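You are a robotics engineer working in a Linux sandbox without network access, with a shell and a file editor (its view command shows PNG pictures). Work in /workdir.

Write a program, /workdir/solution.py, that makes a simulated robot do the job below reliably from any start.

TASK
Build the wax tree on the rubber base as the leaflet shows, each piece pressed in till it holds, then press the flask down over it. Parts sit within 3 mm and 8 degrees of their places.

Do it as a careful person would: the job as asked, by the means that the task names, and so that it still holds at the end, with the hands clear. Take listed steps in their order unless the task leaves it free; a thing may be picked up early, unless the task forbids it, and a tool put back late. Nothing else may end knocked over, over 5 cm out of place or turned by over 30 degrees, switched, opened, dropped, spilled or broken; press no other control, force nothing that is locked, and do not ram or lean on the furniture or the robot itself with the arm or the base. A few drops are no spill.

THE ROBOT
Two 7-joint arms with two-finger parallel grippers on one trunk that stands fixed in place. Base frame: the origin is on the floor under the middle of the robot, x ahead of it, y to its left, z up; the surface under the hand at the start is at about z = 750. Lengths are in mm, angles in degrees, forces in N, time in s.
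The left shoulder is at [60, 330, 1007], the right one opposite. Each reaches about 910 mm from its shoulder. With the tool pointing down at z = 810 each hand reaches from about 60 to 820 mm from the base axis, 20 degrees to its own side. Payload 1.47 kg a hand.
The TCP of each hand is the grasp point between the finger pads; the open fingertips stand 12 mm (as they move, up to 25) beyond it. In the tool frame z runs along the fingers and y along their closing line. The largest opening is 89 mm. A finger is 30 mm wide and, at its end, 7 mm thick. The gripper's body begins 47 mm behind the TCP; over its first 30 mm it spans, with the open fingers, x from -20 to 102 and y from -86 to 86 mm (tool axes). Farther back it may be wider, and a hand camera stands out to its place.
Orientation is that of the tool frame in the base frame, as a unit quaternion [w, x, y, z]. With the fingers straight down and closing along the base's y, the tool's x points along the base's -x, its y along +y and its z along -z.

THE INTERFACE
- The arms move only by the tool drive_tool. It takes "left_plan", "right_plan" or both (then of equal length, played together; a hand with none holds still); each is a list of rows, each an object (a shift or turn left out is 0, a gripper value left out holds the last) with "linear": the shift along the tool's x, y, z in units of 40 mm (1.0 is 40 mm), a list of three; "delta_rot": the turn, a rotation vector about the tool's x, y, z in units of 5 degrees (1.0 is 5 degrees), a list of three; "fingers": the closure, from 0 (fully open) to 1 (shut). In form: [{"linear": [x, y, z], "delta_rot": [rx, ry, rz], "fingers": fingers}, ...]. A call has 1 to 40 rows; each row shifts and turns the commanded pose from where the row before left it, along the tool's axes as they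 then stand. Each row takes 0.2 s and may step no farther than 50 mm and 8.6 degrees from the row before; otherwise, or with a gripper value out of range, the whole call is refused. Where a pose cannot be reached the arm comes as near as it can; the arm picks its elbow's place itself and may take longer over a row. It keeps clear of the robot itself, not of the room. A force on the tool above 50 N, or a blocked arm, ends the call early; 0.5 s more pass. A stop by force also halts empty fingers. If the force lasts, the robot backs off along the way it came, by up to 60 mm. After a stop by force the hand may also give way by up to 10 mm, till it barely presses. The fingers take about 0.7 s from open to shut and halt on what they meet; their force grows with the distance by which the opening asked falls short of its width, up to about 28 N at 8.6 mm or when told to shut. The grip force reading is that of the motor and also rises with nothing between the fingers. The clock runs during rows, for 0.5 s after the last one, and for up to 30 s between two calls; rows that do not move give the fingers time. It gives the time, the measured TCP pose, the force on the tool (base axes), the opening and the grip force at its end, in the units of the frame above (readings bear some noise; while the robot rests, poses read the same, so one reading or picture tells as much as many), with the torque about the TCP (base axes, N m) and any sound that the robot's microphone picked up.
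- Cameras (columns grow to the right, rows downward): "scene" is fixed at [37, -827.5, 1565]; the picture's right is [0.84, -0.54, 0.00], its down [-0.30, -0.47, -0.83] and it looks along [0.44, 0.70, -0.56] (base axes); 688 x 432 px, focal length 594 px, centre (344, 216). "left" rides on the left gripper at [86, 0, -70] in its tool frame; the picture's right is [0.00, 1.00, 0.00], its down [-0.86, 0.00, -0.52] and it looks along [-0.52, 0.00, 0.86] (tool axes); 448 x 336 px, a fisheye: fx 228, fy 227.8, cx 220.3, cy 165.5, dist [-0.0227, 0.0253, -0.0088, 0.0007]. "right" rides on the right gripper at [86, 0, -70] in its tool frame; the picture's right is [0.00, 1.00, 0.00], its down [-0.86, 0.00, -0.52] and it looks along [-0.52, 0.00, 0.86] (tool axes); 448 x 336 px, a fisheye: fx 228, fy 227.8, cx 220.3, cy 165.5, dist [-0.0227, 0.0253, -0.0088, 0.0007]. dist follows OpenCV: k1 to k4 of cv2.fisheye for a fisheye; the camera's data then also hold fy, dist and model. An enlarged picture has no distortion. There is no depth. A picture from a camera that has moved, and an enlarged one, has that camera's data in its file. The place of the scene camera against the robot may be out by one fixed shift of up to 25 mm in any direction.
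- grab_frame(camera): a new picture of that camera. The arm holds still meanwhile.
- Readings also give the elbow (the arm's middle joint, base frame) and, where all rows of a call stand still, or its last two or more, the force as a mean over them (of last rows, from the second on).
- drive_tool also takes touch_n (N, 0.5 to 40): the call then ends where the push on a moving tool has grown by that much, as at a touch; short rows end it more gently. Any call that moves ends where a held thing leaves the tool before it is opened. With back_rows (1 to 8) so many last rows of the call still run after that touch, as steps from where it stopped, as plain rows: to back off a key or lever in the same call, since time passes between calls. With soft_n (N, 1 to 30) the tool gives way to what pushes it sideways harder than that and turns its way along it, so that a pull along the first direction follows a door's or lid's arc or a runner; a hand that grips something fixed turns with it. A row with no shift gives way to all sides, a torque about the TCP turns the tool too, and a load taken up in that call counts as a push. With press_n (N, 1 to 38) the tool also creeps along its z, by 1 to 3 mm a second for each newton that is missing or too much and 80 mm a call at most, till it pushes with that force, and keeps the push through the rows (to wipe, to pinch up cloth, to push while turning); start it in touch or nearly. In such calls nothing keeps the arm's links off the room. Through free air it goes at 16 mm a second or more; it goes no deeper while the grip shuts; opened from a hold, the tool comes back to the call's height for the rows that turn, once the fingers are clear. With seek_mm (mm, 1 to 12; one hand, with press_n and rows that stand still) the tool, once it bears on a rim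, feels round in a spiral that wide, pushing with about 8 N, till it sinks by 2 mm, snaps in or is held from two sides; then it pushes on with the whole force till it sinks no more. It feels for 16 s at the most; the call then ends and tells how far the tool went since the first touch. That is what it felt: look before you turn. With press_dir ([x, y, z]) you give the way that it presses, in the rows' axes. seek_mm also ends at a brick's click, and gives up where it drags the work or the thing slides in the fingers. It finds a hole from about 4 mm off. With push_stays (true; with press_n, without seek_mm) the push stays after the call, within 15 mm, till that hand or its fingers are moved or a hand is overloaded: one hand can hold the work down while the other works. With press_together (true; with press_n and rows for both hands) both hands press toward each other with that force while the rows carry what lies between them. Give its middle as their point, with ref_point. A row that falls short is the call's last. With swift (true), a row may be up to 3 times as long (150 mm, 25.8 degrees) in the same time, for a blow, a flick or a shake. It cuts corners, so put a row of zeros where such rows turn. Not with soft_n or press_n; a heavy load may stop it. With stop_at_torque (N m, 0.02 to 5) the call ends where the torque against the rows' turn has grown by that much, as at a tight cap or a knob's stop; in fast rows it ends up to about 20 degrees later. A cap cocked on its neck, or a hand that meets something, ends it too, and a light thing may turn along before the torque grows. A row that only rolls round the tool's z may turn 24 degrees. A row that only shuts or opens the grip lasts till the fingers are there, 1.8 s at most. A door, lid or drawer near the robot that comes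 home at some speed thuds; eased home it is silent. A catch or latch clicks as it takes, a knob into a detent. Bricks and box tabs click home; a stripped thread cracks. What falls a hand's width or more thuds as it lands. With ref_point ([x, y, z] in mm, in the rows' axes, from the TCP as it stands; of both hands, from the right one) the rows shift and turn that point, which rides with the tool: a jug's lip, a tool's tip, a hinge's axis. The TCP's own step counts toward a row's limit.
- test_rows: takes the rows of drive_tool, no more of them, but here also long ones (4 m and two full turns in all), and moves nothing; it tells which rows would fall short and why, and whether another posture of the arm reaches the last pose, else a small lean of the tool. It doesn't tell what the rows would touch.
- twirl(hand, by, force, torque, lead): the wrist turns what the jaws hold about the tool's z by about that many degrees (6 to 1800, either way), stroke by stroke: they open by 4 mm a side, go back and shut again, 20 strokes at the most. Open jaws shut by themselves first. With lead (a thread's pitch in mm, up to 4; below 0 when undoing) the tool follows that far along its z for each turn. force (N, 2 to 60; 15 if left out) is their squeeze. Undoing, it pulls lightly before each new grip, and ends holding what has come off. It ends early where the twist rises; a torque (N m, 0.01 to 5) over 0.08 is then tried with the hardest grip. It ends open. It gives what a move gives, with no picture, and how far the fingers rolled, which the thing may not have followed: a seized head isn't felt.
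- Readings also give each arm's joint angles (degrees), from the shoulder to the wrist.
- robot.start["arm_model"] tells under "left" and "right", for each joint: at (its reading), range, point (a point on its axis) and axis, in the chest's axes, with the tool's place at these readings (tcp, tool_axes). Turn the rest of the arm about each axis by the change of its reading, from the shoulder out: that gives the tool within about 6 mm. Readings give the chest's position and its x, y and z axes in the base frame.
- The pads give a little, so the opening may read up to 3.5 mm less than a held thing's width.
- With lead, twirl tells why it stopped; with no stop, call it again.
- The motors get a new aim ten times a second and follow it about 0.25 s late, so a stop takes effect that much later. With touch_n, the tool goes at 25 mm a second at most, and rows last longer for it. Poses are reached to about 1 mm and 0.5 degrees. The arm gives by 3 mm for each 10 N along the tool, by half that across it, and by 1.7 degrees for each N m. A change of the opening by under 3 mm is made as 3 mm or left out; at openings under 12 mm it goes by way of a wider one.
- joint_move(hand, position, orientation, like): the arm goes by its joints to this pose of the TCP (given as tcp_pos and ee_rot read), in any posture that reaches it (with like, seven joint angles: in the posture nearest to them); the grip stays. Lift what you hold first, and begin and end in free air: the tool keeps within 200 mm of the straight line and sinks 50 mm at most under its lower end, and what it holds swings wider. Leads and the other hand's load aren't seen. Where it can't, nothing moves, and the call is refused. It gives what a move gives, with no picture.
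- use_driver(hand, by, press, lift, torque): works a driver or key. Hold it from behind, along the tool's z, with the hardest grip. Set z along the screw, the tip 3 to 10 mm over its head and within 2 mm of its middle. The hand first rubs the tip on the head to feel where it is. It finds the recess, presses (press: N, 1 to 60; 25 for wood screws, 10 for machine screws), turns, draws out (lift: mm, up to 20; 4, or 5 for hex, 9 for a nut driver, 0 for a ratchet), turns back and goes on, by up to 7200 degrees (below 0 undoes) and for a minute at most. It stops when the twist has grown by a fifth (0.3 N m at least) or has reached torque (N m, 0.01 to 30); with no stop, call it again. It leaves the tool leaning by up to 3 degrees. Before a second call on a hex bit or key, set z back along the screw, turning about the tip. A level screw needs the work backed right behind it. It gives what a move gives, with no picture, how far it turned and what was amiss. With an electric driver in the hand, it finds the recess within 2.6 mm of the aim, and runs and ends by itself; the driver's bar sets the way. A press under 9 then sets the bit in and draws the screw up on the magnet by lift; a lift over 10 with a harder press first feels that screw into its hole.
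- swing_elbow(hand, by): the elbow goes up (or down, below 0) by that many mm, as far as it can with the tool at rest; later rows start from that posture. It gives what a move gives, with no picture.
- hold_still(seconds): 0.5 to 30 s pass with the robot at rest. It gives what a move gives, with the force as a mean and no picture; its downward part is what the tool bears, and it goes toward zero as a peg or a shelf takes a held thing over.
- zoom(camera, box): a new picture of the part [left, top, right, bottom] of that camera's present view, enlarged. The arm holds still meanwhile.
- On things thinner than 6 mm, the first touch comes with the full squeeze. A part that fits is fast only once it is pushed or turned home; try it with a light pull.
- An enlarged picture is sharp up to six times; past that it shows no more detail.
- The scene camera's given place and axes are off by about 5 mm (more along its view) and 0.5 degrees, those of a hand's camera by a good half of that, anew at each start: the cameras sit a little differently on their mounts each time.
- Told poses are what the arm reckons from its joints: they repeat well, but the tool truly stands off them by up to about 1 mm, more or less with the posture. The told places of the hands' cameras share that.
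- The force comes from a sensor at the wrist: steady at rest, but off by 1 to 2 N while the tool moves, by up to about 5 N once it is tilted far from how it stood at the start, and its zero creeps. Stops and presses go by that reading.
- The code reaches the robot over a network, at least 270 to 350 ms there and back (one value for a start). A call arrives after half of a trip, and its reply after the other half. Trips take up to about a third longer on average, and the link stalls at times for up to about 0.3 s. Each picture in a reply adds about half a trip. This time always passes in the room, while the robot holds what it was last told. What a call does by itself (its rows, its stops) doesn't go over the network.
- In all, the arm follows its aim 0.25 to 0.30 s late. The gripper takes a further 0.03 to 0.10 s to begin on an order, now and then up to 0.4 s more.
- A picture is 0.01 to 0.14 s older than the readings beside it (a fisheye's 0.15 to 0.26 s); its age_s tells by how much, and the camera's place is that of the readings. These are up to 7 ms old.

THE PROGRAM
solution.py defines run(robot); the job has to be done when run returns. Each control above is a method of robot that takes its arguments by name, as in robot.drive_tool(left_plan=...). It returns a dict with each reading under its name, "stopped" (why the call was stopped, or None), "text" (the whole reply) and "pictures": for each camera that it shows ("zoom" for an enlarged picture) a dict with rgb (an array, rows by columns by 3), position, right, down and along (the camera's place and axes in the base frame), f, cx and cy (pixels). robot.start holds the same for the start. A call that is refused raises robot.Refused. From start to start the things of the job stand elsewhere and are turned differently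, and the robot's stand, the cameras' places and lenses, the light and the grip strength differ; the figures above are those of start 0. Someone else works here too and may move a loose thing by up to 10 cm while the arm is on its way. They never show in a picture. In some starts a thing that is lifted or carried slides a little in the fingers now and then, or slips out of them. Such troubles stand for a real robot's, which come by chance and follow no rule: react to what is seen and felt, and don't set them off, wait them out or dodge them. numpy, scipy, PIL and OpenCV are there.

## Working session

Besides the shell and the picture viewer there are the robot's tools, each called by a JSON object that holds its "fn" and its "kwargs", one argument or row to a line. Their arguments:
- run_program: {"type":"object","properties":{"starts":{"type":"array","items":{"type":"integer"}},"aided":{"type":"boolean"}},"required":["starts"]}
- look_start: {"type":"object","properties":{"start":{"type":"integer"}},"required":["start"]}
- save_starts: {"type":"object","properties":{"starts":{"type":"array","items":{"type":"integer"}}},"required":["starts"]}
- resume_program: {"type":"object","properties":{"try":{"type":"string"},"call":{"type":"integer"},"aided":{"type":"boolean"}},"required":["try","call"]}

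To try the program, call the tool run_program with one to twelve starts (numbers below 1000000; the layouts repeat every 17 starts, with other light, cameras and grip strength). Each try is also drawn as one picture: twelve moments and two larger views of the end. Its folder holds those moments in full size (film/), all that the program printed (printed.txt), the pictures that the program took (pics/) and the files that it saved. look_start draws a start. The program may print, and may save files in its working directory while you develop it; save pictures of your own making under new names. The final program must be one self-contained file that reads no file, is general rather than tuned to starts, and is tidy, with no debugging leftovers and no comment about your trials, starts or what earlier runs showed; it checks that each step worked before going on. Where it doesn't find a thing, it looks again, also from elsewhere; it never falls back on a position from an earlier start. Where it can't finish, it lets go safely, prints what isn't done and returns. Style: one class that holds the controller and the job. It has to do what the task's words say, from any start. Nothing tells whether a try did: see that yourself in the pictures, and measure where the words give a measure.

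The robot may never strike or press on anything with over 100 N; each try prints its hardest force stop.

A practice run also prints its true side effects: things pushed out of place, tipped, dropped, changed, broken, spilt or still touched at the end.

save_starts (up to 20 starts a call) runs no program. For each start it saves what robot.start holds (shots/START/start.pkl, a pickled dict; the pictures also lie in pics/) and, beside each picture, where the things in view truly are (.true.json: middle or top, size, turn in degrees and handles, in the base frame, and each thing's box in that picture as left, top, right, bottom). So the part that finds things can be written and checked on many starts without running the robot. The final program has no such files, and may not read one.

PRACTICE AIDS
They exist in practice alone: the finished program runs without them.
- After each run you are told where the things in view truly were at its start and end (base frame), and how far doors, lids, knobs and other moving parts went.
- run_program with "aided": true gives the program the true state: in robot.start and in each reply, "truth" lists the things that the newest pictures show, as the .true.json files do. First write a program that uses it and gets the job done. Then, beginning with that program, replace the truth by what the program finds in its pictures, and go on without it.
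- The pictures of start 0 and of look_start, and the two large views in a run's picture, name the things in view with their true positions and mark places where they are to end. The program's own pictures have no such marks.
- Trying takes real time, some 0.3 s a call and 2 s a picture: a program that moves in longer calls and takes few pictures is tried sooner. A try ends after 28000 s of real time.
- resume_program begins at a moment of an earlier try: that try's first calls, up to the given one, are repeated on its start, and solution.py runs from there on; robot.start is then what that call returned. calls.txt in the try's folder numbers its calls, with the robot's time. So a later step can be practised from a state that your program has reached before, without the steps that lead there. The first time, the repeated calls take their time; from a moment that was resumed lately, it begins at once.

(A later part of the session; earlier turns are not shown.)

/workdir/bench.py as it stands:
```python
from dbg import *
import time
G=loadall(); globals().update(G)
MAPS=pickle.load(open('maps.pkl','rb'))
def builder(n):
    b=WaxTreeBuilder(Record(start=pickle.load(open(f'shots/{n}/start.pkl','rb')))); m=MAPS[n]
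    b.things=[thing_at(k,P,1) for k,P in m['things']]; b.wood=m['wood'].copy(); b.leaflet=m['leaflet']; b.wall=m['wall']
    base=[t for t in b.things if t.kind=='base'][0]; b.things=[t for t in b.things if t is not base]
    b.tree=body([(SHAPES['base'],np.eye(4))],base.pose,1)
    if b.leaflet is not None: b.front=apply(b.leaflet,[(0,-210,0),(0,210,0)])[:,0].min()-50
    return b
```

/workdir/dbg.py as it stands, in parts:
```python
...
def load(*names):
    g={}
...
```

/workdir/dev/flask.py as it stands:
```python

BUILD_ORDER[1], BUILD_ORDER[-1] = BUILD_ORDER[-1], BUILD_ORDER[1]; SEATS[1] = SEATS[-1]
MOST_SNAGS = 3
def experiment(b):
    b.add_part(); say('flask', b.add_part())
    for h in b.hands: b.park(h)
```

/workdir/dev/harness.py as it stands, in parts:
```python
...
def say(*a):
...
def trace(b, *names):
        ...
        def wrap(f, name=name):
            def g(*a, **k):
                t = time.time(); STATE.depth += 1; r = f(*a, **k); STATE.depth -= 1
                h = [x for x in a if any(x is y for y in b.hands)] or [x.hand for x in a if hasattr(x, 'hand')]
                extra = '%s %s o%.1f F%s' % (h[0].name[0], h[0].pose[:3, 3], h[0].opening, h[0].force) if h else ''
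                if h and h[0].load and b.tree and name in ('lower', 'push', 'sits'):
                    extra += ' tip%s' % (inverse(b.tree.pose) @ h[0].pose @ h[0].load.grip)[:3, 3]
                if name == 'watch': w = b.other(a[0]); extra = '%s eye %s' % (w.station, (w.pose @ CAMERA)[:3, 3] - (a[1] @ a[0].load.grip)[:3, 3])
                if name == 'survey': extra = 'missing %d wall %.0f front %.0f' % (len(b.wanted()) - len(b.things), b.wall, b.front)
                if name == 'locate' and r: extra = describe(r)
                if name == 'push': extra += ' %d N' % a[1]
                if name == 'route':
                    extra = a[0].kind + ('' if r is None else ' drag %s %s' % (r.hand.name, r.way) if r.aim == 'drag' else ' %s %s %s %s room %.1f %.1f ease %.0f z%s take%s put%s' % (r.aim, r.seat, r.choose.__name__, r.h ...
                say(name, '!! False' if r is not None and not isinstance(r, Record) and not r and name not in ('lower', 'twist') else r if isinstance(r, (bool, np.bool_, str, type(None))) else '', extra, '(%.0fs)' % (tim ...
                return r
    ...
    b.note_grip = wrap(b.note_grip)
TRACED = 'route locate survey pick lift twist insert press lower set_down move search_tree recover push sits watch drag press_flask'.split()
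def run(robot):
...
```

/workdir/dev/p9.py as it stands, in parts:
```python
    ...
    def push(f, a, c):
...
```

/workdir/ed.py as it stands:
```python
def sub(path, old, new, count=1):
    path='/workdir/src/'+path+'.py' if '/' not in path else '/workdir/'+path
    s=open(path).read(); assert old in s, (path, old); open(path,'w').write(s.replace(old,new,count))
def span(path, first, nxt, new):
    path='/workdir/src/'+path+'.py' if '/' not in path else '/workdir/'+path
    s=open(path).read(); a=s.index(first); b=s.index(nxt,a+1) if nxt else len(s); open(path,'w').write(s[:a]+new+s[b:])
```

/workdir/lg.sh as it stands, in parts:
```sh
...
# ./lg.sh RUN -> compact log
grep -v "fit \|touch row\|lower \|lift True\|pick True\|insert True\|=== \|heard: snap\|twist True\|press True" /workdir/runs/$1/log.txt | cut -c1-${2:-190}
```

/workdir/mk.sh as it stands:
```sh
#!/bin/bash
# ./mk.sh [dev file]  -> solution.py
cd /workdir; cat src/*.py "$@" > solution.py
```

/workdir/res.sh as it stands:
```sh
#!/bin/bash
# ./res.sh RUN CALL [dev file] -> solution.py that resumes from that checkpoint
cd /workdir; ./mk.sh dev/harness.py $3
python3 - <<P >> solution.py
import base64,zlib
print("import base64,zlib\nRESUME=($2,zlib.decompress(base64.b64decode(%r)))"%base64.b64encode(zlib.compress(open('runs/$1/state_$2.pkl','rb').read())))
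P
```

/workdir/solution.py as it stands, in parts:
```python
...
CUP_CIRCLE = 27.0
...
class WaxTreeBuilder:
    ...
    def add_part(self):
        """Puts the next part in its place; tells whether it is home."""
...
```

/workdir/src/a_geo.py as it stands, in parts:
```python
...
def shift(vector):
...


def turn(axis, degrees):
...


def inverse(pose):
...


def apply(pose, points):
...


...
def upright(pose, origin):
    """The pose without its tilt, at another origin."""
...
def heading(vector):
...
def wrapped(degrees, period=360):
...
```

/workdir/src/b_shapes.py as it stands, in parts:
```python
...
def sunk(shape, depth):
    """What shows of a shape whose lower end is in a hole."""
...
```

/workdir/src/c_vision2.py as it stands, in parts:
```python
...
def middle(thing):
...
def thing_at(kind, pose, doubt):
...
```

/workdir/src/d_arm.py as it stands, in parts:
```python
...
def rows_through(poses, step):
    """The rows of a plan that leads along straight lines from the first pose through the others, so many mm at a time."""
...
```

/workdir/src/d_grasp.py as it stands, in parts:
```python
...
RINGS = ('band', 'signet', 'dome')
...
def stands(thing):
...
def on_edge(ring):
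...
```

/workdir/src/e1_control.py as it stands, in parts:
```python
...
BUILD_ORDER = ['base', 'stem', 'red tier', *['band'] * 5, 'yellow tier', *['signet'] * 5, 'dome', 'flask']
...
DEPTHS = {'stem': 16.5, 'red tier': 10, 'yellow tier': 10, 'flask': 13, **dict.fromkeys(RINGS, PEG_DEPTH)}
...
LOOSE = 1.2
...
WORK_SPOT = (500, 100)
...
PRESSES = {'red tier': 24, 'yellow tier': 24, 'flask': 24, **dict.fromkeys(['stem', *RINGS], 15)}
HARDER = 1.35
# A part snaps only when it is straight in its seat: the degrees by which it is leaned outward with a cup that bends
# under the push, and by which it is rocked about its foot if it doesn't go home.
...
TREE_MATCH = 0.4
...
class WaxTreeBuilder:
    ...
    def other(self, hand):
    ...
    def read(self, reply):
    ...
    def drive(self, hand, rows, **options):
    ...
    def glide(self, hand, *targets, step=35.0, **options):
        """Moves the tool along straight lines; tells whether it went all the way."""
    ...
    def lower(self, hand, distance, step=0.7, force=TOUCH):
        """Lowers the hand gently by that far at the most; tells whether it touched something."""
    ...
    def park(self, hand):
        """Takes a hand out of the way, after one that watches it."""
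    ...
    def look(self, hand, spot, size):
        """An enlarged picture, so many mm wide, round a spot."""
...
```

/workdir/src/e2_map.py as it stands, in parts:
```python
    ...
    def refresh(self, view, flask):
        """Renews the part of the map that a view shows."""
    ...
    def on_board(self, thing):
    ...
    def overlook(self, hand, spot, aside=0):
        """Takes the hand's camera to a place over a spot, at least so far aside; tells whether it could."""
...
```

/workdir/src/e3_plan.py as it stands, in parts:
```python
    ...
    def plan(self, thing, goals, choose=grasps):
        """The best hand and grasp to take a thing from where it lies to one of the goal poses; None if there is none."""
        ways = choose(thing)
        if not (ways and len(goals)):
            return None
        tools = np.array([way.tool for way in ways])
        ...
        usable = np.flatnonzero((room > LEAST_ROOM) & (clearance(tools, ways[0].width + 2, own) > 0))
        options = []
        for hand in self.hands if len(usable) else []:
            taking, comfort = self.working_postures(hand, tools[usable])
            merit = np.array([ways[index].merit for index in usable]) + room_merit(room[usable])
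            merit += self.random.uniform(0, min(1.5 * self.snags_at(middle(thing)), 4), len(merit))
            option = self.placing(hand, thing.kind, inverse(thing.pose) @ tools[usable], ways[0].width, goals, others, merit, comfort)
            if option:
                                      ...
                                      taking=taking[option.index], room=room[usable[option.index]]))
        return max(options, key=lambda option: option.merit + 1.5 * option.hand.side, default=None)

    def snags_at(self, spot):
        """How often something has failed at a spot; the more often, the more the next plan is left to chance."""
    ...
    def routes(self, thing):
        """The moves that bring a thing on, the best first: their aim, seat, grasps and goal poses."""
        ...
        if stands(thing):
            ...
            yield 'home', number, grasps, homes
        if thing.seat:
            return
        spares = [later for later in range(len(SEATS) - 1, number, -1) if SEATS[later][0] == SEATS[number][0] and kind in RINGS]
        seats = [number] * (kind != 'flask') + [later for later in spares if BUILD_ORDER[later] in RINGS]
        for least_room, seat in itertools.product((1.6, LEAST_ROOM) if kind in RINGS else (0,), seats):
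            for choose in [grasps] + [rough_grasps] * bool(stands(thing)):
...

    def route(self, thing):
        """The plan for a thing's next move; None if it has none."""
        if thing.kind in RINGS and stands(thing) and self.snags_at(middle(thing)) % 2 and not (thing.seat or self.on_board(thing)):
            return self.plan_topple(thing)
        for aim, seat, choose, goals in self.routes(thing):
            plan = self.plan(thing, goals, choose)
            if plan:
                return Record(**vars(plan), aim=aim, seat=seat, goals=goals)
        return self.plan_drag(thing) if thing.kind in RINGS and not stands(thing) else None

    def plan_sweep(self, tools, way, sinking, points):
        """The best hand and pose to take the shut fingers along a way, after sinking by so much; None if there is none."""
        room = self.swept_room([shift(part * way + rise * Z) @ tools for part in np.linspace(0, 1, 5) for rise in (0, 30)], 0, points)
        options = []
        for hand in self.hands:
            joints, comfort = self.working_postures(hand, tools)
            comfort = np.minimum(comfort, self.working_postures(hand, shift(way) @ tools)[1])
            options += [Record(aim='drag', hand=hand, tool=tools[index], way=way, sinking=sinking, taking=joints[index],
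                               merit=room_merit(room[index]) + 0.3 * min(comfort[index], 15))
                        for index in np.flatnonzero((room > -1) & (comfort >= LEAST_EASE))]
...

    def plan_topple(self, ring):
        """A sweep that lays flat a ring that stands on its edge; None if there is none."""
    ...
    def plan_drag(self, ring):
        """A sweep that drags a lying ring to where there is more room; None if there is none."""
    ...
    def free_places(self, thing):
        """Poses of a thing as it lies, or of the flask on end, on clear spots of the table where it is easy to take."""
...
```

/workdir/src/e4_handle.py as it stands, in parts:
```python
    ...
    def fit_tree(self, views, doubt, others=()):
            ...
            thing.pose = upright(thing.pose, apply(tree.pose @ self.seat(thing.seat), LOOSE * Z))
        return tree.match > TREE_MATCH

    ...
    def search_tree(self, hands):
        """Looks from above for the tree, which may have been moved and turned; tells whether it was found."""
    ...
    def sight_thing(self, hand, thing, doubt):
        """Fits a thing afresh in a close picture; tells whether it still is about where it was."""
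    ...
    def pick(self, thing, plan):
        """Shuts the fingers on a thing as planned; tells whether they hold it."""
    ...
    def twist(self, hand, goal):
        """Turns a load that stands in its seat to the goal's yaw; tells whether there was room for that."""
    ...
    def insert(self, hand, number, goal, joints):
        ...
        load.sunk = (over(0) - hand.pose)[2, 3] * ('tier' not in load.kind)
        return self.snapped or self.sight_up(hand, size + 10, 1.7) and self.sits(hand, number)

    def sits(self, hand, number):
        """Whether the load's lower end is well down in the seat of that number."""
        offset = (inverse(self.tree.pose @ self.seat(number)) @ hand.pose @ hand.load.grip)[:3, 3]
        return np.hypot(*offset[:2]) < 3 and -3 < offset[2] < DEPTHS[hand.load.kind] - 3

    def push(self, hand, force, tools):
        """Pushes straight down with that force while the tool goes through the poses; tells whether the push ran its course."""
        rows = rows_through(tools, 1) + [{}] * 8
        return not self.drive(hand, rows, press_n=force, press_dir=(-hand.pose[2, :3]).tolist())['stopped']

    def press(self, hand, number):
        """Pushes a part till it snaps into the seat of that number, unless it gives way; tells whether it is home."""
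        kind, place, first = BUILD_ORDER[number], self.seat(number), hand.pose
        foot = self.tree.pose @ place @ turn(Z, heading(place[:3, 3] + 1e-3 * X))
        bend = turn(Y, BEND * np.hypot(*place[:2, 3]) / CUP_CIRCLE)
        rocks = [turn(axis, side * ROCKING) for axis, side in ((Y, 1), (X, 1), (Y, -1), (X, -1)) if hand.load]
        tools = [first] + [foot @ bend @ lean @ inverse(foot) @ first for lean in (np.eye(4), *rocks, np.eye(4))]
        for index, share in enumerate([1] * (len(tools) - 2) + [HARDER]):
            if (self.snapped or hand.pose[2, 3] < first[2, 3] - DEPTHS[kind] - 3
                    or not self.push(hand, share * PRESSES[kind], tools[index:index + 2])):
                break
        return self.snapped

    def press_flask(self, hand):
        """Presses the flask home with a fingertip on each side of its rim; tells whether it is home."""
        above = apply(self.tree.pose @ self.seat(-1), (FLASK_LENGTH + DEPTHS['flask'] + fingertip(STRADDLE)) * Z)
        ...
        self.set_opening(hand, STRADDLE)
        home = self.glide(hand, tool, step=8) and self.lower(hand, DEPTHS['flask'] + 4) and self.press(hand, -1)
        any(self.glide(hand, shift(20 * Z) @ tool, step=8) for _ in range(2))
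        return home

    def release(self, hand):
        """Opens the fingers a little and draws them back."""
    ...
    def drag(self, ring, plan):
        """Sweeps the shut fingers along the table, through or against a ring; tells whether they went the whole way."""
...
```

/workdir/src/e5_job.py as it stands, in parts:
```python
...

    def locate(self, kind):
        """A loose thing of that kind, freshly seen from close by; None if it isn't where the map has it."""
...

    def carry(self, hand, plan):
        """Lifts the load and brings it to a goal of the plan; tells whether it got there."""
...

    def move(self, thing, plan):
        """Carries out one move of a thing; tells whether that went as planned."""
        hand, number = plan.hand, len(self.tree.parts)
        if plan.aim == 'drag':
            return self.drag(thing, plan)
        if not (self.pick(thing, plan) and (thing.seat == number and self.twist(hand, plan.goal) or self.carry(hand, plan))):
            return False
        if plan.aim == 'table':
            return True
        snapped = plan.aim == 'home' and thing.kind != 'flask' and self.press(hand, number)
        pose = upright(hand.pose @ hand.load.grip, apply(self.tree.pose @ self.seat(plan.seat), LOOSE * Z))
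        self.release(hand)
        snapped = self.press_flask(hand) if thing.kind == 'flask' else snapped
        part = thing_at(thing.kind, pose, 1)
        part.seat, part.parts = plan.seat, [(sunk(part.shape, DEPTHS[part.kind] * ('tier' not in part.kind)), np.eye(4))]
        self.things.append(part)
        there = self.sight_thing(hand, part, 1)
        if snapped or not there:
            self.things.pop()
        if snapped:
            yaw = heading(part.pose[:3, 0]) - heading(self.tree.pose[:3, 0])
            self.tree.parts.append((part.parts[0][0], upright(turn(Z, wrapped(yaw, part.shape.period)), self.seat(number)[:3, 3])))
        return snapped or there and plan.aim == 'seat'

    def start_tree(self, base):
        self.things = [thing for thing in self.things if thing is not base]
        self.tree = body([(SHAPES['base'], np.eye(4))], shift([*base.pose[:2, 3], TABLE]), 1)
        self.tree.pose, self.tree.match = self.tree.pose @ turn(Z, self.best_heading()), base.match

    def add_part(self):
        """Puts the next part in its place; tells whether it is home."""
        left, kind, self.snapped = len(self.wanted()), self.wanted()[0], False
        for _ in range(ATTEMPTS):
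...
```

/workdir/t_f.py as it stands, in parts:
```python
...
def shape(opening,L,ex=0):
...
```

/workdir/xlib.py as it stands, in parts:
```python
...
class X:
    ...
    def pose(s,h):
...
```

```bash
cd /workdir && cat > /tmp/e.py <<'E'
from ed import *
span('e1_control', "# A part snaps only when it is straight", "TREE_MATCH", '''# The degrees by which a cup bends outward under a push.
BEND = 2.0
''')
span('e4_handle', "    def sits(self", "    def press_flask", '''    def sits(self, hand, number):
        """Whether the load's lower end is in the seat of that number; the more off its middle it seems, the deeper it has to be."""
        offset = (inverse(self.tree.pose @ self.seat(number)) @ hand.pose @ hand.load.grip)[:3, 3]
        aside = max(np.hypot(*offset[:2]), 1.5)
        return aside < 3 and -3 < offset[2] < DEPTHS[hand.load.kind] - aside

    def press(self, hand, number):
        """Pushes a part straight down till it snaps into the seat of that number, unless it gives way; tells whether it is home.

        A part snaps only when it is in line with its seat, so it is leaned outward as a cup bends.
        """
        kind, place, first = BUILD_ORDER[number], self.seat(number), hand.pose
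        foot = self.tree.pose @ place @ turn(Z, heading(place[:3, 3]))
        leaning = foot @ turn(Y, BEND * np.hypot(*place[:2, 3]) / CUP_CIRCLE) @ inverse(foot) @ first
        rows = rows_through([first, leaning], 1) + [{}] * 8
        for share in (1, HARDER):
            if (self.snapped or hand.pose[2, 3] < first[2, 3] - DEPTHS[kind] - 3
                    or self.drive(hand, rows, press_n=share * PRESSES[kind], press_dir=(-hand.pose[2, :3]).tolist())['stopped']):
                break
        return self.snapped

''')
sub('e4_handle', '''        """Presses the flask home with a fingertip on each side of its rim; tells whether it is home."""''',
 '''        """Presses the flask home with a fingertip on each side of its rim."""''')
sub('e4_handle', '''        home = self.glide(hand, tool, step=8) and self.lower(hand, DEPTHS['flask'] + 4) and self.press(hand, -1)
        any(self.glide(hand, shift(20 * Z) @ tool, step=8) for _ in range(2))
        return home
''', '''        if self.glide(hand, tool, step=8) and self.lower(hand, DEPTHS['flask'] + 4):
            self.press(hand, -1)
        any(self.glide(hand, shift(20 * Z) @ tool, step=8) for _ in range(2))
''')
sub('e4_handle', "unless it gives way; tells whether it is home.\n", "unless it gives way.\n")
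sub('e4_handle', "                break\n        return self.snapped\n", "                break\n")
span('e5_job', "    def locate(self", "    def carry", '''    def still_seated(self, thing):
        """Whether a thing is in the seat where it was left; the tree is sought anew if the last look left doubt."""
        if min(thing.match, self.tree.match) > TREE_MATCH:
            return True
        self.search_tree(self.hands)
        for hand in self.hands:
            self.park(self.other(hand))
            if self.overlook(hand, middle(thing), aside=130) and self.sight_thing(hand, thing, 2):
                return True
        return False

    def seen_again(self, thing):
        """A thing of the same kind, freshly seen from close by where the map has this one; None if there is none."""
        kind, spot, known = thing.kind, middle(thing), self.things
        for hand in self.hands[::1 if spot[1] > -80 else -1]:
            self.park(self.other(hand))
            if self.overlook(hand, spot, aside=130 * (kind == 'flask')):
                for size in (420,) if kind == 'flask' else (190, 420):
                    self.refresh(self.look(hand, spot, size), flask=kind == 'flask')
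                    seen = [other for other in self.things if other.kind == kind and not any(other is old for old in known)]
                    if seen:
                        return min(seen, key=lambda other: np.linalg.norm(middle(other) - spot))
                break
        return None

    def locate(self, kind):
        """The handiest loose thing of that kind; None, and it is taken off the map, if it isn't where the map has it."""
        thing = min((thing for thing in self.things if thing.kind == kind),
                    key=lambda thing: (not thing.seat, self.snags_at(middle(thing)), np.linalg.norm(middle(thing)[:2] - WORK_SPOT)))
        found = (thing if self.still_seated(thing) else None) if thing.seat else self.seen_again(thing)
        if not found:
            self.things = [other for other in self.things if other is not thing]
            self.snags.append(middle(thing))
        return found

''')
span('e5_job', "    def move(self", "    def start_tree", '''    def move(self, thing, plan):
        """Carries out one move of a thing; tells whether that went as planned."""
        hand, number = plan.hand, len(self.tree.parts)
        if plan.aim == 'drag':
            return self.drag(thing, plan)
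        if not self.pick(thing, plan):
            return False
        in_seat = thing.seat == number and (self.snapped or not self.snags_at(middle(thing)) % 2)
        if not (in_seat and self.twist(hand, plan.goal) or self.snapped or self.carry(hand, plan)):
            return False
        return plan.aim == 'table' or self.leave_in_seat(hand, plan)

    def leave_in_seat(self, hand, plan):
        """Lets go of the load in its seat, pressed home if that is the aim; tells whether it stays as planned."""
        kind, seat = hand.load.kind, self.seat(plan.seat)
        part = thing_at(kind, upright(hand.pose @ hand.load.grip, apply(self.tree.pose @ seat, LOOSE * Z)), 1)
        part.seat, part.parts = plan.seat, [(sunk(part.shape, DEPTHS[kind] * ('tier' not in kind)), np.eye(4))]
        if plan.aim == 'home' and kind != 'flask':
            self.press(hand, plan.seat)
        self.release(hand)
        if kind == 'flask':
            self.press_flask(hand)
        self.things.append(part)
        there = any(self.sight_thing(hand, part, doubt) for doubt in (1, 4))
        if not (self.snapped and plan.aim == 'home'):
            return there and plan.aim == 'seat'
        self.things.pop()
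        yaw = heading(part.pose[:3, 0]) - heading(self.tree.pose[:3, 0])
        self.tree.parts.append((part.parts[0][0], upright(turn(Z, wrapped(yaw, part.shape.period)), seat[:3, 3])))
        return True

''')
span('e3_plan', "    def route(self", "    def plan_sweep", '''    def route(self, thing):
        """The plan for a thing's next move; None if it has none.  A fallen ring may first have to be laid flat or moved."""
        fallen = thing.kind in RINGS and not (thing.seat or stands(thing) and self.on_board(thing))
        snags, sweep = self.snags_at(middle(thing)), None
        if fallen and on_edge(thing):
            sweep = self.plan_topple(thing) if snags % 2 == stands(thing) else None
        elif fallen and snags % 3 == 2:
            sweep = self.plan_drag(thing)
        if sweep:
            return sweep
        for aim, seat, choose, goals in self.routes(thing):
            plan = self.plan(thing, goals, choose)
            if plan:
                return Record(**vars(plan), aim=aim, seat=seat, goals=goals)
        if fallen:
            return self.plan_topple(thing) if on_edge(thing) else self.plan_drag(thing)
        return None

''')
sub('e3_plan', '''        if thing.seat:
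            return
''', '''        if thing.seat:
            return
        if self.snags_at(middle(thing)) % 3 == 2 and not stands(thing):
            yield 'table', None, rough_grasps, self.free_places(thing)
''')
sub('e3_plan', '''        return max(options, key=lambda option: option.merit + 1.5 * option.hand.side, default=None)''',
 '''        return max(options, key=lambda option: option.merit + 1.5 * option.hand.side + self.random.uniform(0, 4 * snags), default=None)''')
sub('e3_plan', "        options = []\n        for hand in self.hands if len(usable)", "        options, snags = [], self.snags_at(middle(thing))\n        for hand in self.hands if len(usable)")
sub('e3_plan', "min(1.5 * self.snags_at(middle(thing)), 4)", "min(1.5 * snags, 4)")
sub('dev/harness.py', "name in ('lower', 'push', 'sits')", "name in ('lower', 'press', 'sits')")
sub('dev/harness.py', "recover push sits", "recover still_seated sits")
sub('dev/harness.py', "                if name == 'push': extra += ' %d N' % a[1]\n", "                if name.startswith('press') and not b.snapped: extra += ' !! no snap'\n")
E
PYTHONPATH=.:$PYTHONPATH python3 /tmp/e.py; sed -i 's/press True/press None.*tip.*] (/' lg.sh; cat lg.sh; cat t_plan.py | head -40
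cat > dev/r1.py <<'E'

def experiment(b):
    L, R = b.hands; b.read(b.robot.hold_still(seconds=0.5)); b.snapped = False
    say('things', [(t.kind, t.seat) for t in b.things], 'load', L.load and L.load.kind, len(b.tree.parts))
E
ls runs/029_start27/state_* | tr '\n' ' '; awk -F'[][ ]' '$2>=535 && $2<=575' runs/029_start27/log.txt | cut -c1-220
```

```text
#!/bin/bash
# ./lg.sh RUN -> compact log
grep -v "fit \|touch row\|lower \|lift True\|pick True\|insert True\|=== \|heard: snap\|twist True\|press None.*tip.*] (" /workdir/runs/$1/log.txt | cut -c1-${2:-190}
from bench import *
from multiprocessing import Pool
import sys
def one(n):
    b=builder(n); t0=time.time(); hd=b.best_heading(); b.tree.pose=b.tree.pose@turn(Z,hd); out=['S%d h%d'%(n,hd)]
    for kind in BUILD_ORDER[1:-1]:
        t=min([t for t in b.things if t.kind==kind],key=lambda t:np.linalg.norm(middle(t)[:2]-WORK_SPOT)); s=kind[:2]+':'
        for k in range(4):
            p=b.route(t)
            if p is None: s+='STUCK%s'%np.int32(middle(t)[:2]); break
            if p.aim=='drag': s+='D%s%s'%(p.hand.name[0].upper(),np.int32(p.way[:2])); t.pose=shift(p.way)@t.pose; continue
            top=p.aim=='seat' and p.goal[2,3]>865 and kind!='dome'
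            s+=('T' if top else p.aim[0])+p.hand.name[0].upper()+{'grasps':'','rough_grasps':'~','end_grasps':'!'}[p.choose.__name__]
            if min(p.room,p.there)<1.5 or p.comfort<8: s+='(%.1f,%.1f,e%.0f)'%(p.room,p.there,p.comfort)
            if p.aim=='home': break
            t.pose=p.goal; t.seat=p.seat
            if t.seat: t.pose=shift((1.2-(8 if kind=='stem' else 2.2))*Z)@t.pose
        out.append(s); b.things=[u for u in b.things if u is not t]
        b.tree.parts.append((SHAPES[kind],b.seat(len(b.tree.parts))))
    return ' '.join(out)+' %.0fs'%(time.time()-t0)
if __name__=='__main__':
    with Pool(2) as P:
        for r in P.imap(one,[int(a) for a in sys.argv[1:]] or range(17)): print(r)
runs/029_start27/state_1017.pkl runs/029_start27/state_103.pkl runs/029_start27/state_119.pkl runs/029_start27/state_181.pkl runs/029_start27/state_224.pkl runs/029_start27/state_267.pkl runs/029_start27/state_307.pkl runs/029_start27/state_38.pkl runs/029_start27/state_391.pkl runs/029_start27/state_42.pkl runs/029_start27/state_431.pkl runs/029_start27/state_448.pkl runs/029_start27/state_490.pkl runs/029_start27/state_535.pkl runs/029_start27/state_573.pkl runs/029_start27/state_592.pkl runs/029_start27/state_642.pkl runs/029_start27/state_66.pkl runs/029_start27/state_679.pkl runs/029_start27/state_765.pkl runs/029_start27/state_846.pkl runs/029_start27/state_856.pkl runs/029_start27/state_866.pkl runs/029_start27/state_905.pkl runs/029_start27/state_981.pkl [535 1023]  fit sight_thing | m0.77 n561 s370 0.2 -0.1 0.0 0.0 -0.0 -0.0 | m0.98 n169 s164 -0.1 -0.2 0.0 2.2 0.6 -3.1
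[535 1023] move True l [734.9 145.8 870.2] o24.1 F[-0.3 -0.3 -0.3] (45s)
[535 1023] === part 9 signet
[535 1023] locate  signet [743.7  93.8 859.3] tilt 0 s0.00 m0.98 (0s)
[535 1023] route  signet home 9 grasps left room 2.5 1.7 ease 17 z[ 0.1 -0.2 -1. ] take[  -3   52   43   66  -46   63 -131] put[ 15  48   0  60  12  61 124] (0s)
[544 1041]   fit sight_thing | m0.71 n855 s480 -0.9 0.4 -0.0 -0.0 -0.0 -0.6 | m0.94 n118 s108 -0.9 0.3 -0.1 -0.2 0.8 -0.3
[546 1044]   fit sight_thing | m0.71 n841 s474 0.3 0.3 -0.1 -0.0 0.0 0.0 | m0.98 n118 s115 -0.1 0.4 -0.1 -0.2 0.8 0.3
[548 1048]  pick True l [738.4  93.4 893.1] o9.2 F[-0.3 -0.4 -0.2] (10s)
[548 1048]  twist False l [738.4  93.4 893.1] o9.2 F[-0.3 -0.4 -0.2] (0s)
[549 1050]  lift True l [738.3  93.6 918.5] o9.2 F[-0.4 -0.4 -0.4] (1s)
[552 1059]   fit tree_stays | m0.83 n790 s583 -0.7 -0.6 -0.2 0.0 0.0 0.8
[555 1073]   watch None watching eye [-143.6 -249.8  120.4] (3s)
[557 1073]   fit sight_up | m0.73 n1791 s1078 0.6 0.3 -0.3 -0.0 0.0 -0.4 | m0.31 n219 s81 0.4 0.1 -1.7 -0.1 -3.3 0.1
[557 1073]   GRIP True m0.31 [-0.1  2.2 -1.1 -2.4 -2.6  1. ]
[560 1081]   fit sight_up | m0.70 n1956 s1089 -0.2 0.0 -0.3 -0.1 0.0 -0.2 | m0.67 n276 s195 0.1 0.0 0.3 -0.3 0.2 0.1
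[563 1084]   fit sight_up | m0.69 n2026 s1070 -0.1 -0.2 -0.2 -0.1 0.1 -0.0 | m0.69 n299 s209 -0.2 -0.0 -0.1 -0.3 0.3 0.1
[565 1092]   lower False l [742.4  95.  892.9] o9.2 F[-0.2  0.3  2.4] tip[26.5 -1.3 91.5] (2s)
[567 1092]   fit sight_up | m0.57 n2494 s956 0.4 -0.0 -0.2 0.1 0.3 -0.2 | m0.74 n252 s189 0.1 -0.0 0.2 -0.2 -0.1 0.1
[567 1092]   sits True l [742.9  95.2 893. ] o9.2 F[-0.2  0.3  2.4] tip[26.5 -0.6 91.5] (0s)
[567 1092]  insert True l [742.9  95.2 893. ] o9.2 F[-0.2  0.3  2.4] (33s)
[568 1096]   push True l [745.2  94.9 889.8] o9.2 F[ 0.6  0.8 16. ] tip[29.3 -2.5 88.4] 16 N (3s)
[569 1099]   push True l [747.2  94.2 888.8] o9.2 F[ 1.6  1.2 23.6] tip[31.2 -4.3 87.4] 24 N (2s)
[570 1102]   push True l [749.8  94.1 887.4] o9.2 F[ 1.6  1.5 34. ] tip[33.9 -5.8 86.1] 34 N (2s)
[570 1102]  press !! False l [749.8  94.1 887.4] o9.2 F[ 1.6  1.5 34. ] (7s)
[573 1106]  fit sight_thing | m0.68 n836 s432 -0.5 0.9 -0.3 -0.0 0.0 -3.5 | m0.79 n115 s79 -0.2 0.4 -0.3 -1.7 2.4 1.7
[573 1106] move !! False l [740.6 101.6 881.8] o13.7 F[-0.2 -0.2 -0.4] (56s)
[573 1106] recover None l [740.6 101.6 881.8] o13.7 F[-0.2 -0.2 -0.4] (0s)
[573 1106] === part 9 signet
[573 1106] locate  signet [743.4  93.2 859. ] tilt 0 s0.00 m0.79 (0s)
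[573 1106] route  signet home 9 grasps left room 1.3 1.7 ease 19 z[ 0.1 -0.2 -1. ] take[ 15  48   0  61  12  60 -53] put[ 14  49   0  58  13  63 -59] (0s)
```

```bash
cd /workdir && cat > dev/r1.py <<'E'

def experiment(b):
    L, R = b.hands; b.read(b.robot.hold_still(seconds=0.5)); b.snapped = False; b.snags = []
    t = [t for t in b.things if t.seat][0]; b.things = [u for u in b.things if u is not t]; R.station = 'watching'
    grip = inverse(L.pose) @ t.pose
    L.load = Record(kind='signet', shape=t.shape, width=9.9, by_faces=True, spot=apply(grip, 31 * Z) * [1, 0, 1], grip=grip, first_grip=grip, sure_grip=grip, source=t.pose, sunk=7)
    say('leave', b.leave_in_seat(L, Record(aim='home', seat=9)))
    if len(b.tree.parts) == 9: b.add_part()
    raise RuntimeError('snags')
E
./res.sh 029_start27 573 dev/r1.py; python3 -c "import ast;ast.parse(open('solution.py').read())"
```

```text
(no output)
```

{"fn": "resume_program", "kwargs": {
  "try": "029_start27",
  "call": 567
}}

```text
start 27: the program ran to its end; ended at 1102 s after 5 calls; force stops 0; side effects: none; picture: runs/037_start27/film.png
truly, at the start (base frame, mm): rubber sprue base middle [717.0, 85.0, 762.0], turned -90.0 degrees; wax stem middle [679.0, 208.0, 756.0], turned 143.0 degrees; red wax tier middle [537.0, 385.0, 784.0], turned -81.0 degrees; wax band middle [584.0, -31.0, 772.0], turned -83.0 degrees; wax band middle [630.0, -74.0, 772.0], turned -83.0 degrees; wax band middle [664.0, -22.0, 772.0], turned -83.0 degrees; wax band middle [709.0, -65.0, 772.0], turned -83.0 degrees; wax band middle [743.0, -12.0, 772.0], turned -83.0 degrees; yellow wax tier middle [746.0, 351.0, 782.0], turned -121.0 degrees; wax signet middle [767.0, 198.0, 753.0], turned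 47.0 degrees; wax signet middle [742.0, -129.0, 753.0], turned 97.0 degrees; wax signet middle [805.0, -293.0, 753.0], turned 98.0 degrees; wax signet middle [596.0, 188.0, 753.0], turned -139.0 degrees; wax signet middle [510.0, -161.0, 753.0], turned 73.0 degrees; wax dome middle [831.0, 75.0, 754.0], turned 177.0 degrees; perforated flask middle [637.0, -248.0, 794.0], turned -125.0 degrees
truly, at the end (base frame, mm): rubber sprue base middle [718.0, 84.0, 762.0], turned -86.0 degrees; wax stem middle [718.0, 84.0, 778.0], turned 167.0 degrees; red wax tier middle [721.0, 85.0, 816.0], turned -68.0 degrees; wax band middle [743.0, 94.0, 811.0], turned -66.0 degrees; wax band middle [736.0, 63.0, 811.0], turned -69.0 degrees; wax band middle [716.0, 111.0, 811.0], turned -65.0 degrees; wax band middle [692.0, 90.0, 811.0], turned -69.0 degrees; wax band middle [704.0, 61.0, 811.0], turned -69.0 degrees; yellow wax tier middle [720.0, 82.0, 857.0], turned -140.0 degrees; wax signet middle [767.0, 198.0, 753.0], turned 47.0 degrees; wax signet middle [742.0, -129.0, 753.0], turned 97.0 degrees; wax signet middle [805.0, -293.0, 753.0], turned 98.0 degrees; wax signet middle [744.0, 94.0, 859.0], turned -67.0 degrees; wax signet middle [510.0, -161.0, 753.0], turned 73.0 degrees; wax dome middle [831.0, 75.0, 754.0], turned 177.0 degrees; perforated flask middle [637.0, -248.0, 794.0], turned -125.0 degrees
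```

```bash
cd /workdir && cat runs/037_start27/log.txt runs/037_start27/log2.txt | cut -c1-200
```

```text
[575 1097]  heard: snap 15 [('heard', 'snap')]
[575 1097] press None l [745.9  95.  890.4] o9.2 F[ 0.7  1.2 14.6] tip[29.3 -1.3 88.2] (2s)
[578 1101] fit sight_thing | m0.71 n1022 s582 0.3 -0.6 -0.2 0.0 0.1 2.2 | m0.80 n118 s82 -0.3 0.5 -0.3 -3.3 -0.1 -3.9
[578 1101] leave True
[578 1101] !! ERROR snags
[578 1101] END
574 hold_still 
575 drive_tool l [745.9, 95.0, 890.4] o9.2 F[0.7, 1.2, 14.6] M[0.0, -0.03, 0.0] 15
576 drive_tool l [744.9, 95.0, 890.7] o13.7 F[-0.4, -0.2, -0.3] M[-0.01, -0.05, 0.01] 
577 drive_tool l [743.5, 101.7, 904.7] o13.7 F[-0.3, -0.3, -0.5] M[0.0, -0.05, 0.01] 
578 zoom 
```

```bash
cd /workdir; ./mk.sh dev/harness.py dev/flask.py
```

```text
(no output)
```

{"fn": "run_program", "kwargs": {
  "starts": [7,8,9,11,12,14,17],
  "aided": true
}}

```text
start 7: the program ran to its end; ended at 187 s after 87 calls; force stops 0; side effects: none; picture: runs/038_start7/film.png
truly, at the start (base frame, mm): rubber sprue base middle [598.0, 198.0, 762.0], turned -80.0 degrees; wax stem middle [384.0, 485.0, 756.0], turned -33.0 degrees; red wax tier middle [632.0, 434.0, 792.0], turned 84.0 degrees; wax band middle [400.0, 66.0, 772.0], turned -93.0 degrees; wax band middle [438.0, 16.0, 772.0], turned -93.0 degrees; wax band middle [480.0, 62.0, 772.0], turned -93.0 degrees; wax band middle [518.0, 12.0, 772.0], turned -93.0 degrees; wax band middle [560.0, 58.0, 772.0], turned -93.0 degrees; yellow wax tier middle [413.0, 203.0, 773.0], turned -119.0 degrees; wax signet middle [633.0, -41.0, 753.0], turned 70.0 degrees; wax signet middle [510.0, -72.0, 753.0], turned 6.0 degrees; wax signet middle [552.0, -68.0, 753.0],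 turned -131.0 degrees; wax signet middle [332.0, 14.0, 753.0], turned 174.0 degrees; wax signet middle [518.0, 301.0, 753.0], turned -110.0 degrees; wax dome middle [588.0, -132.0, 754.0], turned 99.0 degrees; perforated flask middle [393.0, -102.0, 794.0], turned -69.0 degrees
truly, at the end (base frame, mm): rubber sprue base middle [598.0, 198.0, 762.0], turned -80.0 degrees; wax stem middle [384.0, 485.0, 756.0], turned -33.0 degrees; red wax tier middle [632.0, 434.0, 792.0], turned 84.0 degrees; wax band middle [400.0, 66.0, 772.0], turned -93.0 degrees; wax band middle [438.0, 16.0, 772.0], turned -93.0 degrees; wax band middle [480.0, 62.0, 772.0], turned -93.0 degrees; wax band middle [518.0, 12.0, 772.0], turned -93.0 degrees; wax band middle [560.0, 58.0, 772.0], turned -93.0 degrees; yellow wax tier middle [413.0, 203.0, 773.0], turned -119.0 degrees; wax signet middle [633.0, -41.0, 753.0], turned 70.0 degrees; wax signet middle [510.0, -72.0, 753.0], turned 6.0 degrees; wax signet middle [552.0, -68.0, 753.0], turned -131.0 degrees; wax signet middle [332.0, 14.0, 753.0], turned 174.0 degrees; wax signet middle [518.0, 301.0, 753.0], turned -110.0 degrees; wax dome middle [588.0, -132.0, 754.0], turned 99.0 degrees; perforated flask middle [393.0, -95.0, 795.0], turned -58.0 degrees

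start 8: the program ran to its end; ended at 469 s after 232 calls; force stops 0; side effects: none; picture: runs/038_start8/film.png
truly, at the start (base frame, mm): rubber sprue base middle [671.0, 95.0, 762.0], turned 27.0 degrees; wax stem middle [434.0, 183.0, 756.0], turned 104.0 degrees; red wax tier middle [515.0, 348.0, 785.0], turned -79.0 degrees; wax band middle [485.0, -26.0, 772.0], turned -90.0 degrees; wax band middle [525.0, -74.0, 772.0], turned -90.0 degrees; wax band middle [565.0, -26.0, 772.0], turned -90.0 degrees; wax band middle [605.0, -74.0, 772.0], turned -90.0 degrees; wax band middle [645.0, -26.0, 772.0], turned -90.0 degrees; yellow wax tier middle [620.0, 289.0, 787.0], turned 9.0 degrees; wax signet middle [782.0, -214.0, 753.0], turned -142.0 degrees; wax signet middle [465.0, 60.0, 753.0], turned -43.0 degrees; wax signet middle [769.0, -105.0, 753.0], turned -101.0 degrees; wax signet middle [567.0, 161.0, 753.0], turned 167.0 degrees; wax signet middle [647.0, -303.0, 753.0], turned 13.0 degrees; wax dome middle [479.0, 121.0, 754.0], turned 154.0 degrees; perforated flask middle [534.0, -254.0, 794.0], turned -97.0 degrees
truly, at the end (base frame, mm): rubber sprue base middle [671.0, 98.0, 762.0], turned 28.0 degrees; wax stem middle [434.0, 183.0, 756.0], turned 104.0 degrees; red wax tier middle [515.0, 348.0, 785.0], turned -79.0 degrees; wax band middle [485.0, -26.0, 772.0], turned -90.0 degrees; wax band middle [525.0, -74.0, 772.0], turned -90.0 degrees; wax band middle [565.0, -26.0, 772.0], turned -90.0 degrees; wax band middle [605.0, -74.0, 772.0], turned -90.0 degrees; wax band middle [645.0, -26.0, 772.0], turned -90.0 degrees; yellow wax tier middle [620.0, 289.0, 787.0], turned 9.0 degrees; wax signet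 middle [782.0, -214.0, 753.0], turned -142.0 degrees; wax signet middle [465.0, 60.0, 753.0], turned -43.0 degrees; wax signet middle [769.0, -105.0, 753.0], turned -101.0 degrees; wax signet middle [567.0, 161.0, 753.0], turned 167.0 degrees; wax signet middle [647.0, -303.0, 753.0], turned 13.0 degrees; wax dome middle [479.0, 121.0, 754.0], turned 154.0 degrees; perforated flask middle [671.0, 98.0, 833.0], turned 56.0 degrees

start 9: the program ran to its end; ended at 265 s after 123 calls; force stops 0; side effects: none; picture: runs/038_start9/film.png
truly, at the start (base frame, mm): rubber sprue base middle [594.0, 126.0, 762.0], turned -174.0 degrees; wax stem middle [562.0, 439.0, 756.0], turned 41.0 degrees; red wax tier middle [484.0, 392.0, 778.0], turned -76.0 degrees; wax band middle [435.0, 24.0, 772.0], turned -90.0 degrees; wax band middle [475.0, -24.0, 772.0], turned -90.0 degrees; wax band middle [515.0, 24.0, 772.0], turned -90.0 degrees; wax band middle [555.0, -24.0, 772.0], turned -90.0 degrees; wax band middle [595.0, 24.0, 772.0], turned -90.0 degrees; yellow wax tier middle [369.0, 254.0, 773.0], turned 136.0 degrees; wax signet middle [431.0, 112.0, 753.0], turned 8.0 degrees; wax signet middle [498.0, 209.0, 753.0], turned -9.0 degrees; wax signet middle [708.0, 164.0, 753.0], turned 55.0 degrees; wax signet middle [411.0, 177.0, 753.0], turned 18.0 degrees; wax signet middle [712.0, -22.0, 753.0], turned 155.0 degrees; wax dome middle [500.0, -224.0, 754.0], turned 80.0 degrees; perforated flask middle [489.0, -117.0, 794.0], turned -112.0 degrees
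truly, at the end (base frame, mm): rubber sprue base middle [594.0, 126.0, 762.0], turned -174.0 degrees; wax stem middle [562.0, 439.0, 756.0], turned 41.0 degrees; red wax tier middle [484.0, 392.0, 778.0], turned -76.0 degrees; wax band middle [435.0, 24.0, 772.0], turned -90.0 degrees; wax band middle [475.0, -24.0, 772.0], turned -90.0 degrees; wax band middle [515.0, 24.0, 772.0], turned -90.0 degrees; wax band middle [555.0, -24.0, 772.0], turned -90.0 degrees; wax band middle [595.0, 24.0, 772.0], turned -90.0 degrees; yellow wax tier middle [369.0, 254.0, 773.0], turned 136.0 degrees; wax signet middle [431.0, 112.0, 753.0], turned 8.0 degrees; wax signet middle [498.0, 209.0, 753.0], turned -9.0 degrees; wax signet middle [708.0, 164.0, 753.0], turned 55.0 degrees; wax signet middle [411.0, 177.0, 753.0], turned 18.0 degrees; wax signet middle [712.0, -22.0, 753.0], turned 155.0 degrees; wax dome middle [500.0, -224.0, 754.0], turned 80.0 degrees; perforated flask middle [594.0, 126.0, 833.0], turned 178.0 degrees

start 11: the program ran to its end; ended at 280 s after 127 calls; force stops 0; side effects: none; picture: runs/038_start11/film.png
truly, at the start (base frame, mm): rubber sprue base middle [564.0, 230.0, 762.0], turned -82.0 degrees; wax stem middle [313.0, 459.0, 756.0], turned 10.0 degrees; red wax tier middle [324.0, 192.0, 778.0], turned -166.0 degrees; wax band middle [385.0, 74.0, 772.0], turned -90.0 degrees; wax band middle [425.0, 26.0, 772.0], turned -90.0 degrees; wax band middle [465.0, 74.0, 772.0], turned -90.0 degrees; wax band middle [505.0, 26.0, 772.0], turned -90.0 degrees; wax band middle [545.0, 74.0, 772.0], turned -90.0 degrees; yellow wax tier middle [406.0, 146.0, 773.0], turned -7.0 degrees; wax signet middle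 [308.0, 58.0, 753.0], turned -153.0 degrees; wax signet middle [529.0, -36.0, 753.0], turned 12.0 degrees; wax signet middle [367.0, -97.0, 753.0], turned 2.0 degrees; wax signet middle [451.0, 231.0, 753.0], turned -169.0 degrees; wax signet middle [446.0, -101.0, 753.0], turned 161.0 degrees; wax dome middle [603.0, 118.0, 754.0], turned 156.0 degrees; perforated flask middle [626.0, -149.0, 794.0], turned -81.0 degrees
truly, at the end (base frame, mm): rubber sprue base middle [564.0, 230.0, 762.0], turned -82.0 degrees; wax stem middle [313.0, 459.0, 756.0], turned 10.0 degrees; red wax tier middle [324.0, 192.0, 778.0], turned -166.0 degrees; wax band middle [385.0, 74.0, 772.0], turned -90.0 degrees; wax band middle [425.0, 26.0, 772.0], turned -90.0 degrees; wax band middle [465.0, 74.0, 772.0], turned -90.0 degrees; wax band middle [505.0, 26.0, 772.0], turned -90.0 degrees; wax band middle [545.0, 74.0, 772.0], turned -90.0 degrees; yellow wax tier middle [406.0, 146.0, 773.0], turned -7.0 degrees; wax signet middle [308.0, 58.0, 753.0], turned -153.0 degrees; wax signet middle [529.0, -36.0, 753.0], turned 12.0 degrees; wax signet middle [367.0, -97.0, 753.0], turned 2.0 degrees; wax signet middle [451.0, 231.0, 753.0], turned -169.0 degrees; wax signet middle [446.0, -101.0, 753.0], turned 161.0 degrees; wax dome middle [603.0, 118.0, 754.0], turned 156.0 degrees; perforated flask middle [564.0, 230.0, 833.0], turned 121.0 degrees

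start 12: the program ran to its end; ended at 272 s after 131 calls; force stops 0; side effects: none; picture: runs/038_start12/film.png
truly, at the start (base frame, mm): rubber sprue base middle [623.0, 89.0, 762.0], turned -28.0 degrees; wax stem middle [492.0, 370.0, 756.0], turned -167.0 degrees; red wax tier middle [582.0, 210.0, 786.0], turned -160.0 degrees; wax band middle [435.0, -26.0, 772.0], turned -90.0 degrees; wax band middle [475.0, -74.0, 772.0], turned -90.0 degrees; wax band middle [515.0, -26.0, 772.0], turned -90.0 degrees; wax band middle [555.0, -74.0, 772.0], turned -90.0 degrees; wax band middle [595.0, -26.0, 772.0], turned -90.0 degrees; yellow wax tier middle [383.0, 338.0, 773.0], turned -109.0 degrees; wax signet middle [465.0, 106.0, 753.0], turned 44.0 degrees; wax signet middle [381.0, 172.0, 753.0], turned 12.0 degrees; wax signet middle [492.0, 51.0, 753.0], turned 96.0 degrees; wax signet middle [471.0, -147.0, 753.0], turned -94.0 degrees; wax signet middle [390.0, 60.0, 753.0], turned -93.0 degrees; wax dome middle [395.0, 120.0, 754.0], turned 176.0 degrees; perforated flask middle [659.0, -226.0, 794.0], turned -128.0 degrees
truly, at the end (base frame, mm): rubber sprue base middle [623.0, 88.0, 762.0], turned -28.0 degrees; wax stem middle [492.0, 370.0, 756.0], turned -167.0 degrees; red wax tier middle [582.0, 210.0, 786.0], turned -160.0 degrees; wax band middle [435.0, -26.0, 772.0], turned -90.0 degrees; wax band middle [475.0, -74.0, 772.0], turned -90.0 degrees; wax band middle [515.0, -26.0, 772.0], turned -90.0 degrees; wax band middle [555.0, -74.0, 772.0], turned -90.0 degrees; wax band middle [595.0, -26.0, 772.0], turned -90.0 degrees; yellow wax tier middle [383.0, 338.0, 773.0], turned -109.0 degrees; wax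 signet middle [465.0, 106.0, 753.0], turned 44.0 degrees; wax signet middle [381.0, 172.0, 753.0], turned 12.0 degrees; wax signet middle [492.0, 51.0, 753.0], turned 96.0 degrees; wax signet middle [471.0, -147.0, 753.0], turned -94.0 degrees; wax signet middle [390.0, 60.0, 753.0], turned -93.0 degrees; wax dome middle [395.0, 120.0, 754.0], turned 176.0 degrees; perforated flask middle [623.0, 88.0, 833.0], turned -77.0 degrees

start 14: the program ran to its end; ended at 271 s after 127 calls; force stops 0; side effects: none; picture: runs/038_start14/film.png
truly, at the start (base frame, mm): rubber sprue base middle [648.0, 147.0, 762.0], turned -90.0 degrees; wax stem middle [734.0, 234.0, 756.0], turned 75.0 degrees; red wax tier middle [631.0, 419.0, 785.0], turned -75.0 degrees; wax band middle [480.0, 53.0, 772.0], turned -91.0 degrees; wax band middle [519.0, 4.0, 772.0], turned -91.0 degrees; wax band middle [560.0, 51.0, 772.0], turned -91.0 degrees; wax band middle [599.0, 3.0, 772.0], turned -91.0 degrees; wax band middle [640.0, 50.0, 772.0], turned -91.0 degrees; yellow wax tier middle [479.0, 178.0, 773.0], turned 131.0 degrees; wax signet middle [407.0, 14.0, 753.0], turned 65.0 degrees; wax signet middle [399.0, 137.0, 753.0], turned 81.0 degrees; wax signet middle [708.0, -105.0, 753.0], turned 169.0 degrees; wax signet middle [646.0, -76.0, 753.0], turned 57.0 degrees; wax dome middle [683.0, 286.0, 754.0], turned -65.0 degrees; perforated flask middle [503.0, -168.0, 794.0], turned 141.0 degrees; tier board middle [524.0, 323.0, 760.0], turned -71.0 degrees
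truly, at the end (base frame, mm): rubber sprue base middle [648.0, 146.0, 762.0], turned -90.0 degrees; wax stem middle [734.0, 234.0, 756.0], turned 75.0 degrees; red wax tier middle [631.0, 419.0, 785.0], turned -75.0 degrees; wax band middle [480.0, 53.0, 772.0], turned -91.0 degrees; wax band middle [519.0, 4.0, 772.0], turned -91.0 degrees; wax band middle [560.0, 51.0, 772.0], turned -91.0 degrees; wax band middle [599.0, 3.0, 772.0], turned -91.0 degrees; wax band middle [640.0, 50.0, 772.0], turned -91.0 degrees; yellow wax tier middle [479.0, 178.0, 773.0], turned 131.0 degrees; wax signet middle [407.0, 14.0, 753.0], turned 65.0 degrees; wax signet middle [399.0, 137.0, 753.0], turned 81.0 degrees; wax signet middle [708.0, -105.0, 753.0], turned 169.0 degrees; wax signet middle [552.0, -97.0, 753.0], turned 143.0 degrees; wax signet middle [646.0, -76.0, 753.0], turned 57.0 degrees; wax dome middle [683.0, 286.0, 754.0], turned -65.0 degrees; perforated flask middle [648.0, 146.0, 833.0], turned -61.0 degrees
truly, parts that move: white order box lid flap turns from 90 (shut) to 0 (open) degrees: 0 at the start, 0 to 0 on the way, 0 at the end; white order box left lid wing turns from 90 (shut) to 0 (open) degrees: 0 at the start, 0 to 0 on the way, 0 at the end; white order box left back ear turns from 90 (shut) to 0 (open) degrees: 0 at the start, 0 to 0 on the way, 0 at the end

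start 17: the program ran to its end; ended at 265 s after 128 calls; force stops 0; side effects: none; picture: runs/038_start17/film.png
truly, at the start (base frame, mm): rubber sprue base middle [449.0, 167.0, 762.0], turned -129.0 degrees; wax stem middle [558.0, 143.0, 756.0], turned -123.0 degrees; red wax tier middle [628.0, 395.0, 792.0], turned -129.0 degrees; wax band middle [435.0, 24.0, 772.0], turned -90.0 degrees; wax band middle [475.0, -24.0, 772.0], turned -90.0 degrees; wax band middle [515.0, 24.0, 772.0], turned -90.0 degrees; wax band middle [555.0, -24.0, 772.0], turned -90.0 degrees; wax band middle [595.0, 24.0, 772.0], turned -90.0 degrees; yellow wax tier middle [668.0, 202.0, 773.0], turned -43.0 degrees; wax signet middle [691.0, 111.0, 753.0], turned -30.0 degrees; wax signet middle [378.0, 341.0, 753.0], turned 105.0 degrees; wax signet middle [695.0, 44.0, 753.0], turned 95.0 degrees; wax signet middle [397.0, -51.0, 753.0], turned -148.0 degrees; wax signet middle [577.0, 215.0, 753.0], turned 152.0 degrees; wax dome middle [511.0, -55.0, 754.0], turned -112.0 degrees; perforated flask middle [614.0, -151.0, 794.0], turned 53.0 degrees
truly, at the end (base frame, mm): rubber sprue base middle [450.0, 166.0, 762.0], turned -129.0 degrees; wax stem middle [558.0, 143.0, 756.0], turned -123.0 degrees; red wax tier middle [628.0, 395.0, 792.0], turned -129.0 degrees; wax band middle [435.0, 24.0, 772.0], turned -90.0 degrees; wax band middle [475.0, -24.0, 772.0], turned -90.0 degrees; wax band middle [515.0, 24.0, 772.0], turned -90.0 degrees; wax band middle [555.0, -24.0, 772.0], turned -90.0 degrees; wax band middle [595.0, 24.0, 772.0], turned -90.0 degrees; yellow wax tier middle [668.0, 202.0, 773.0], turned -43.0 degrees; wax signet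 middle [691.0, 111.0, 753.0], turned -30.0 degrees; wax signet middle [378.0, 341.0, 753.0], turned 105.0 degrees; wax signet middle [695.0, 44.0, 753.0], turned 95.0 degrees; wax signet middle [397.0, -51.0, 753.0], turned -148.0 degrees; wax signet middle [577.0, 215.0, 753.0], turned 152.0 degrees; wax dome middle [511.0, -55.0, 754.0], turned -112.0 degrees; perforated flask middle [450.0, 166.0, 833.0], turned -156.0 degrees
```

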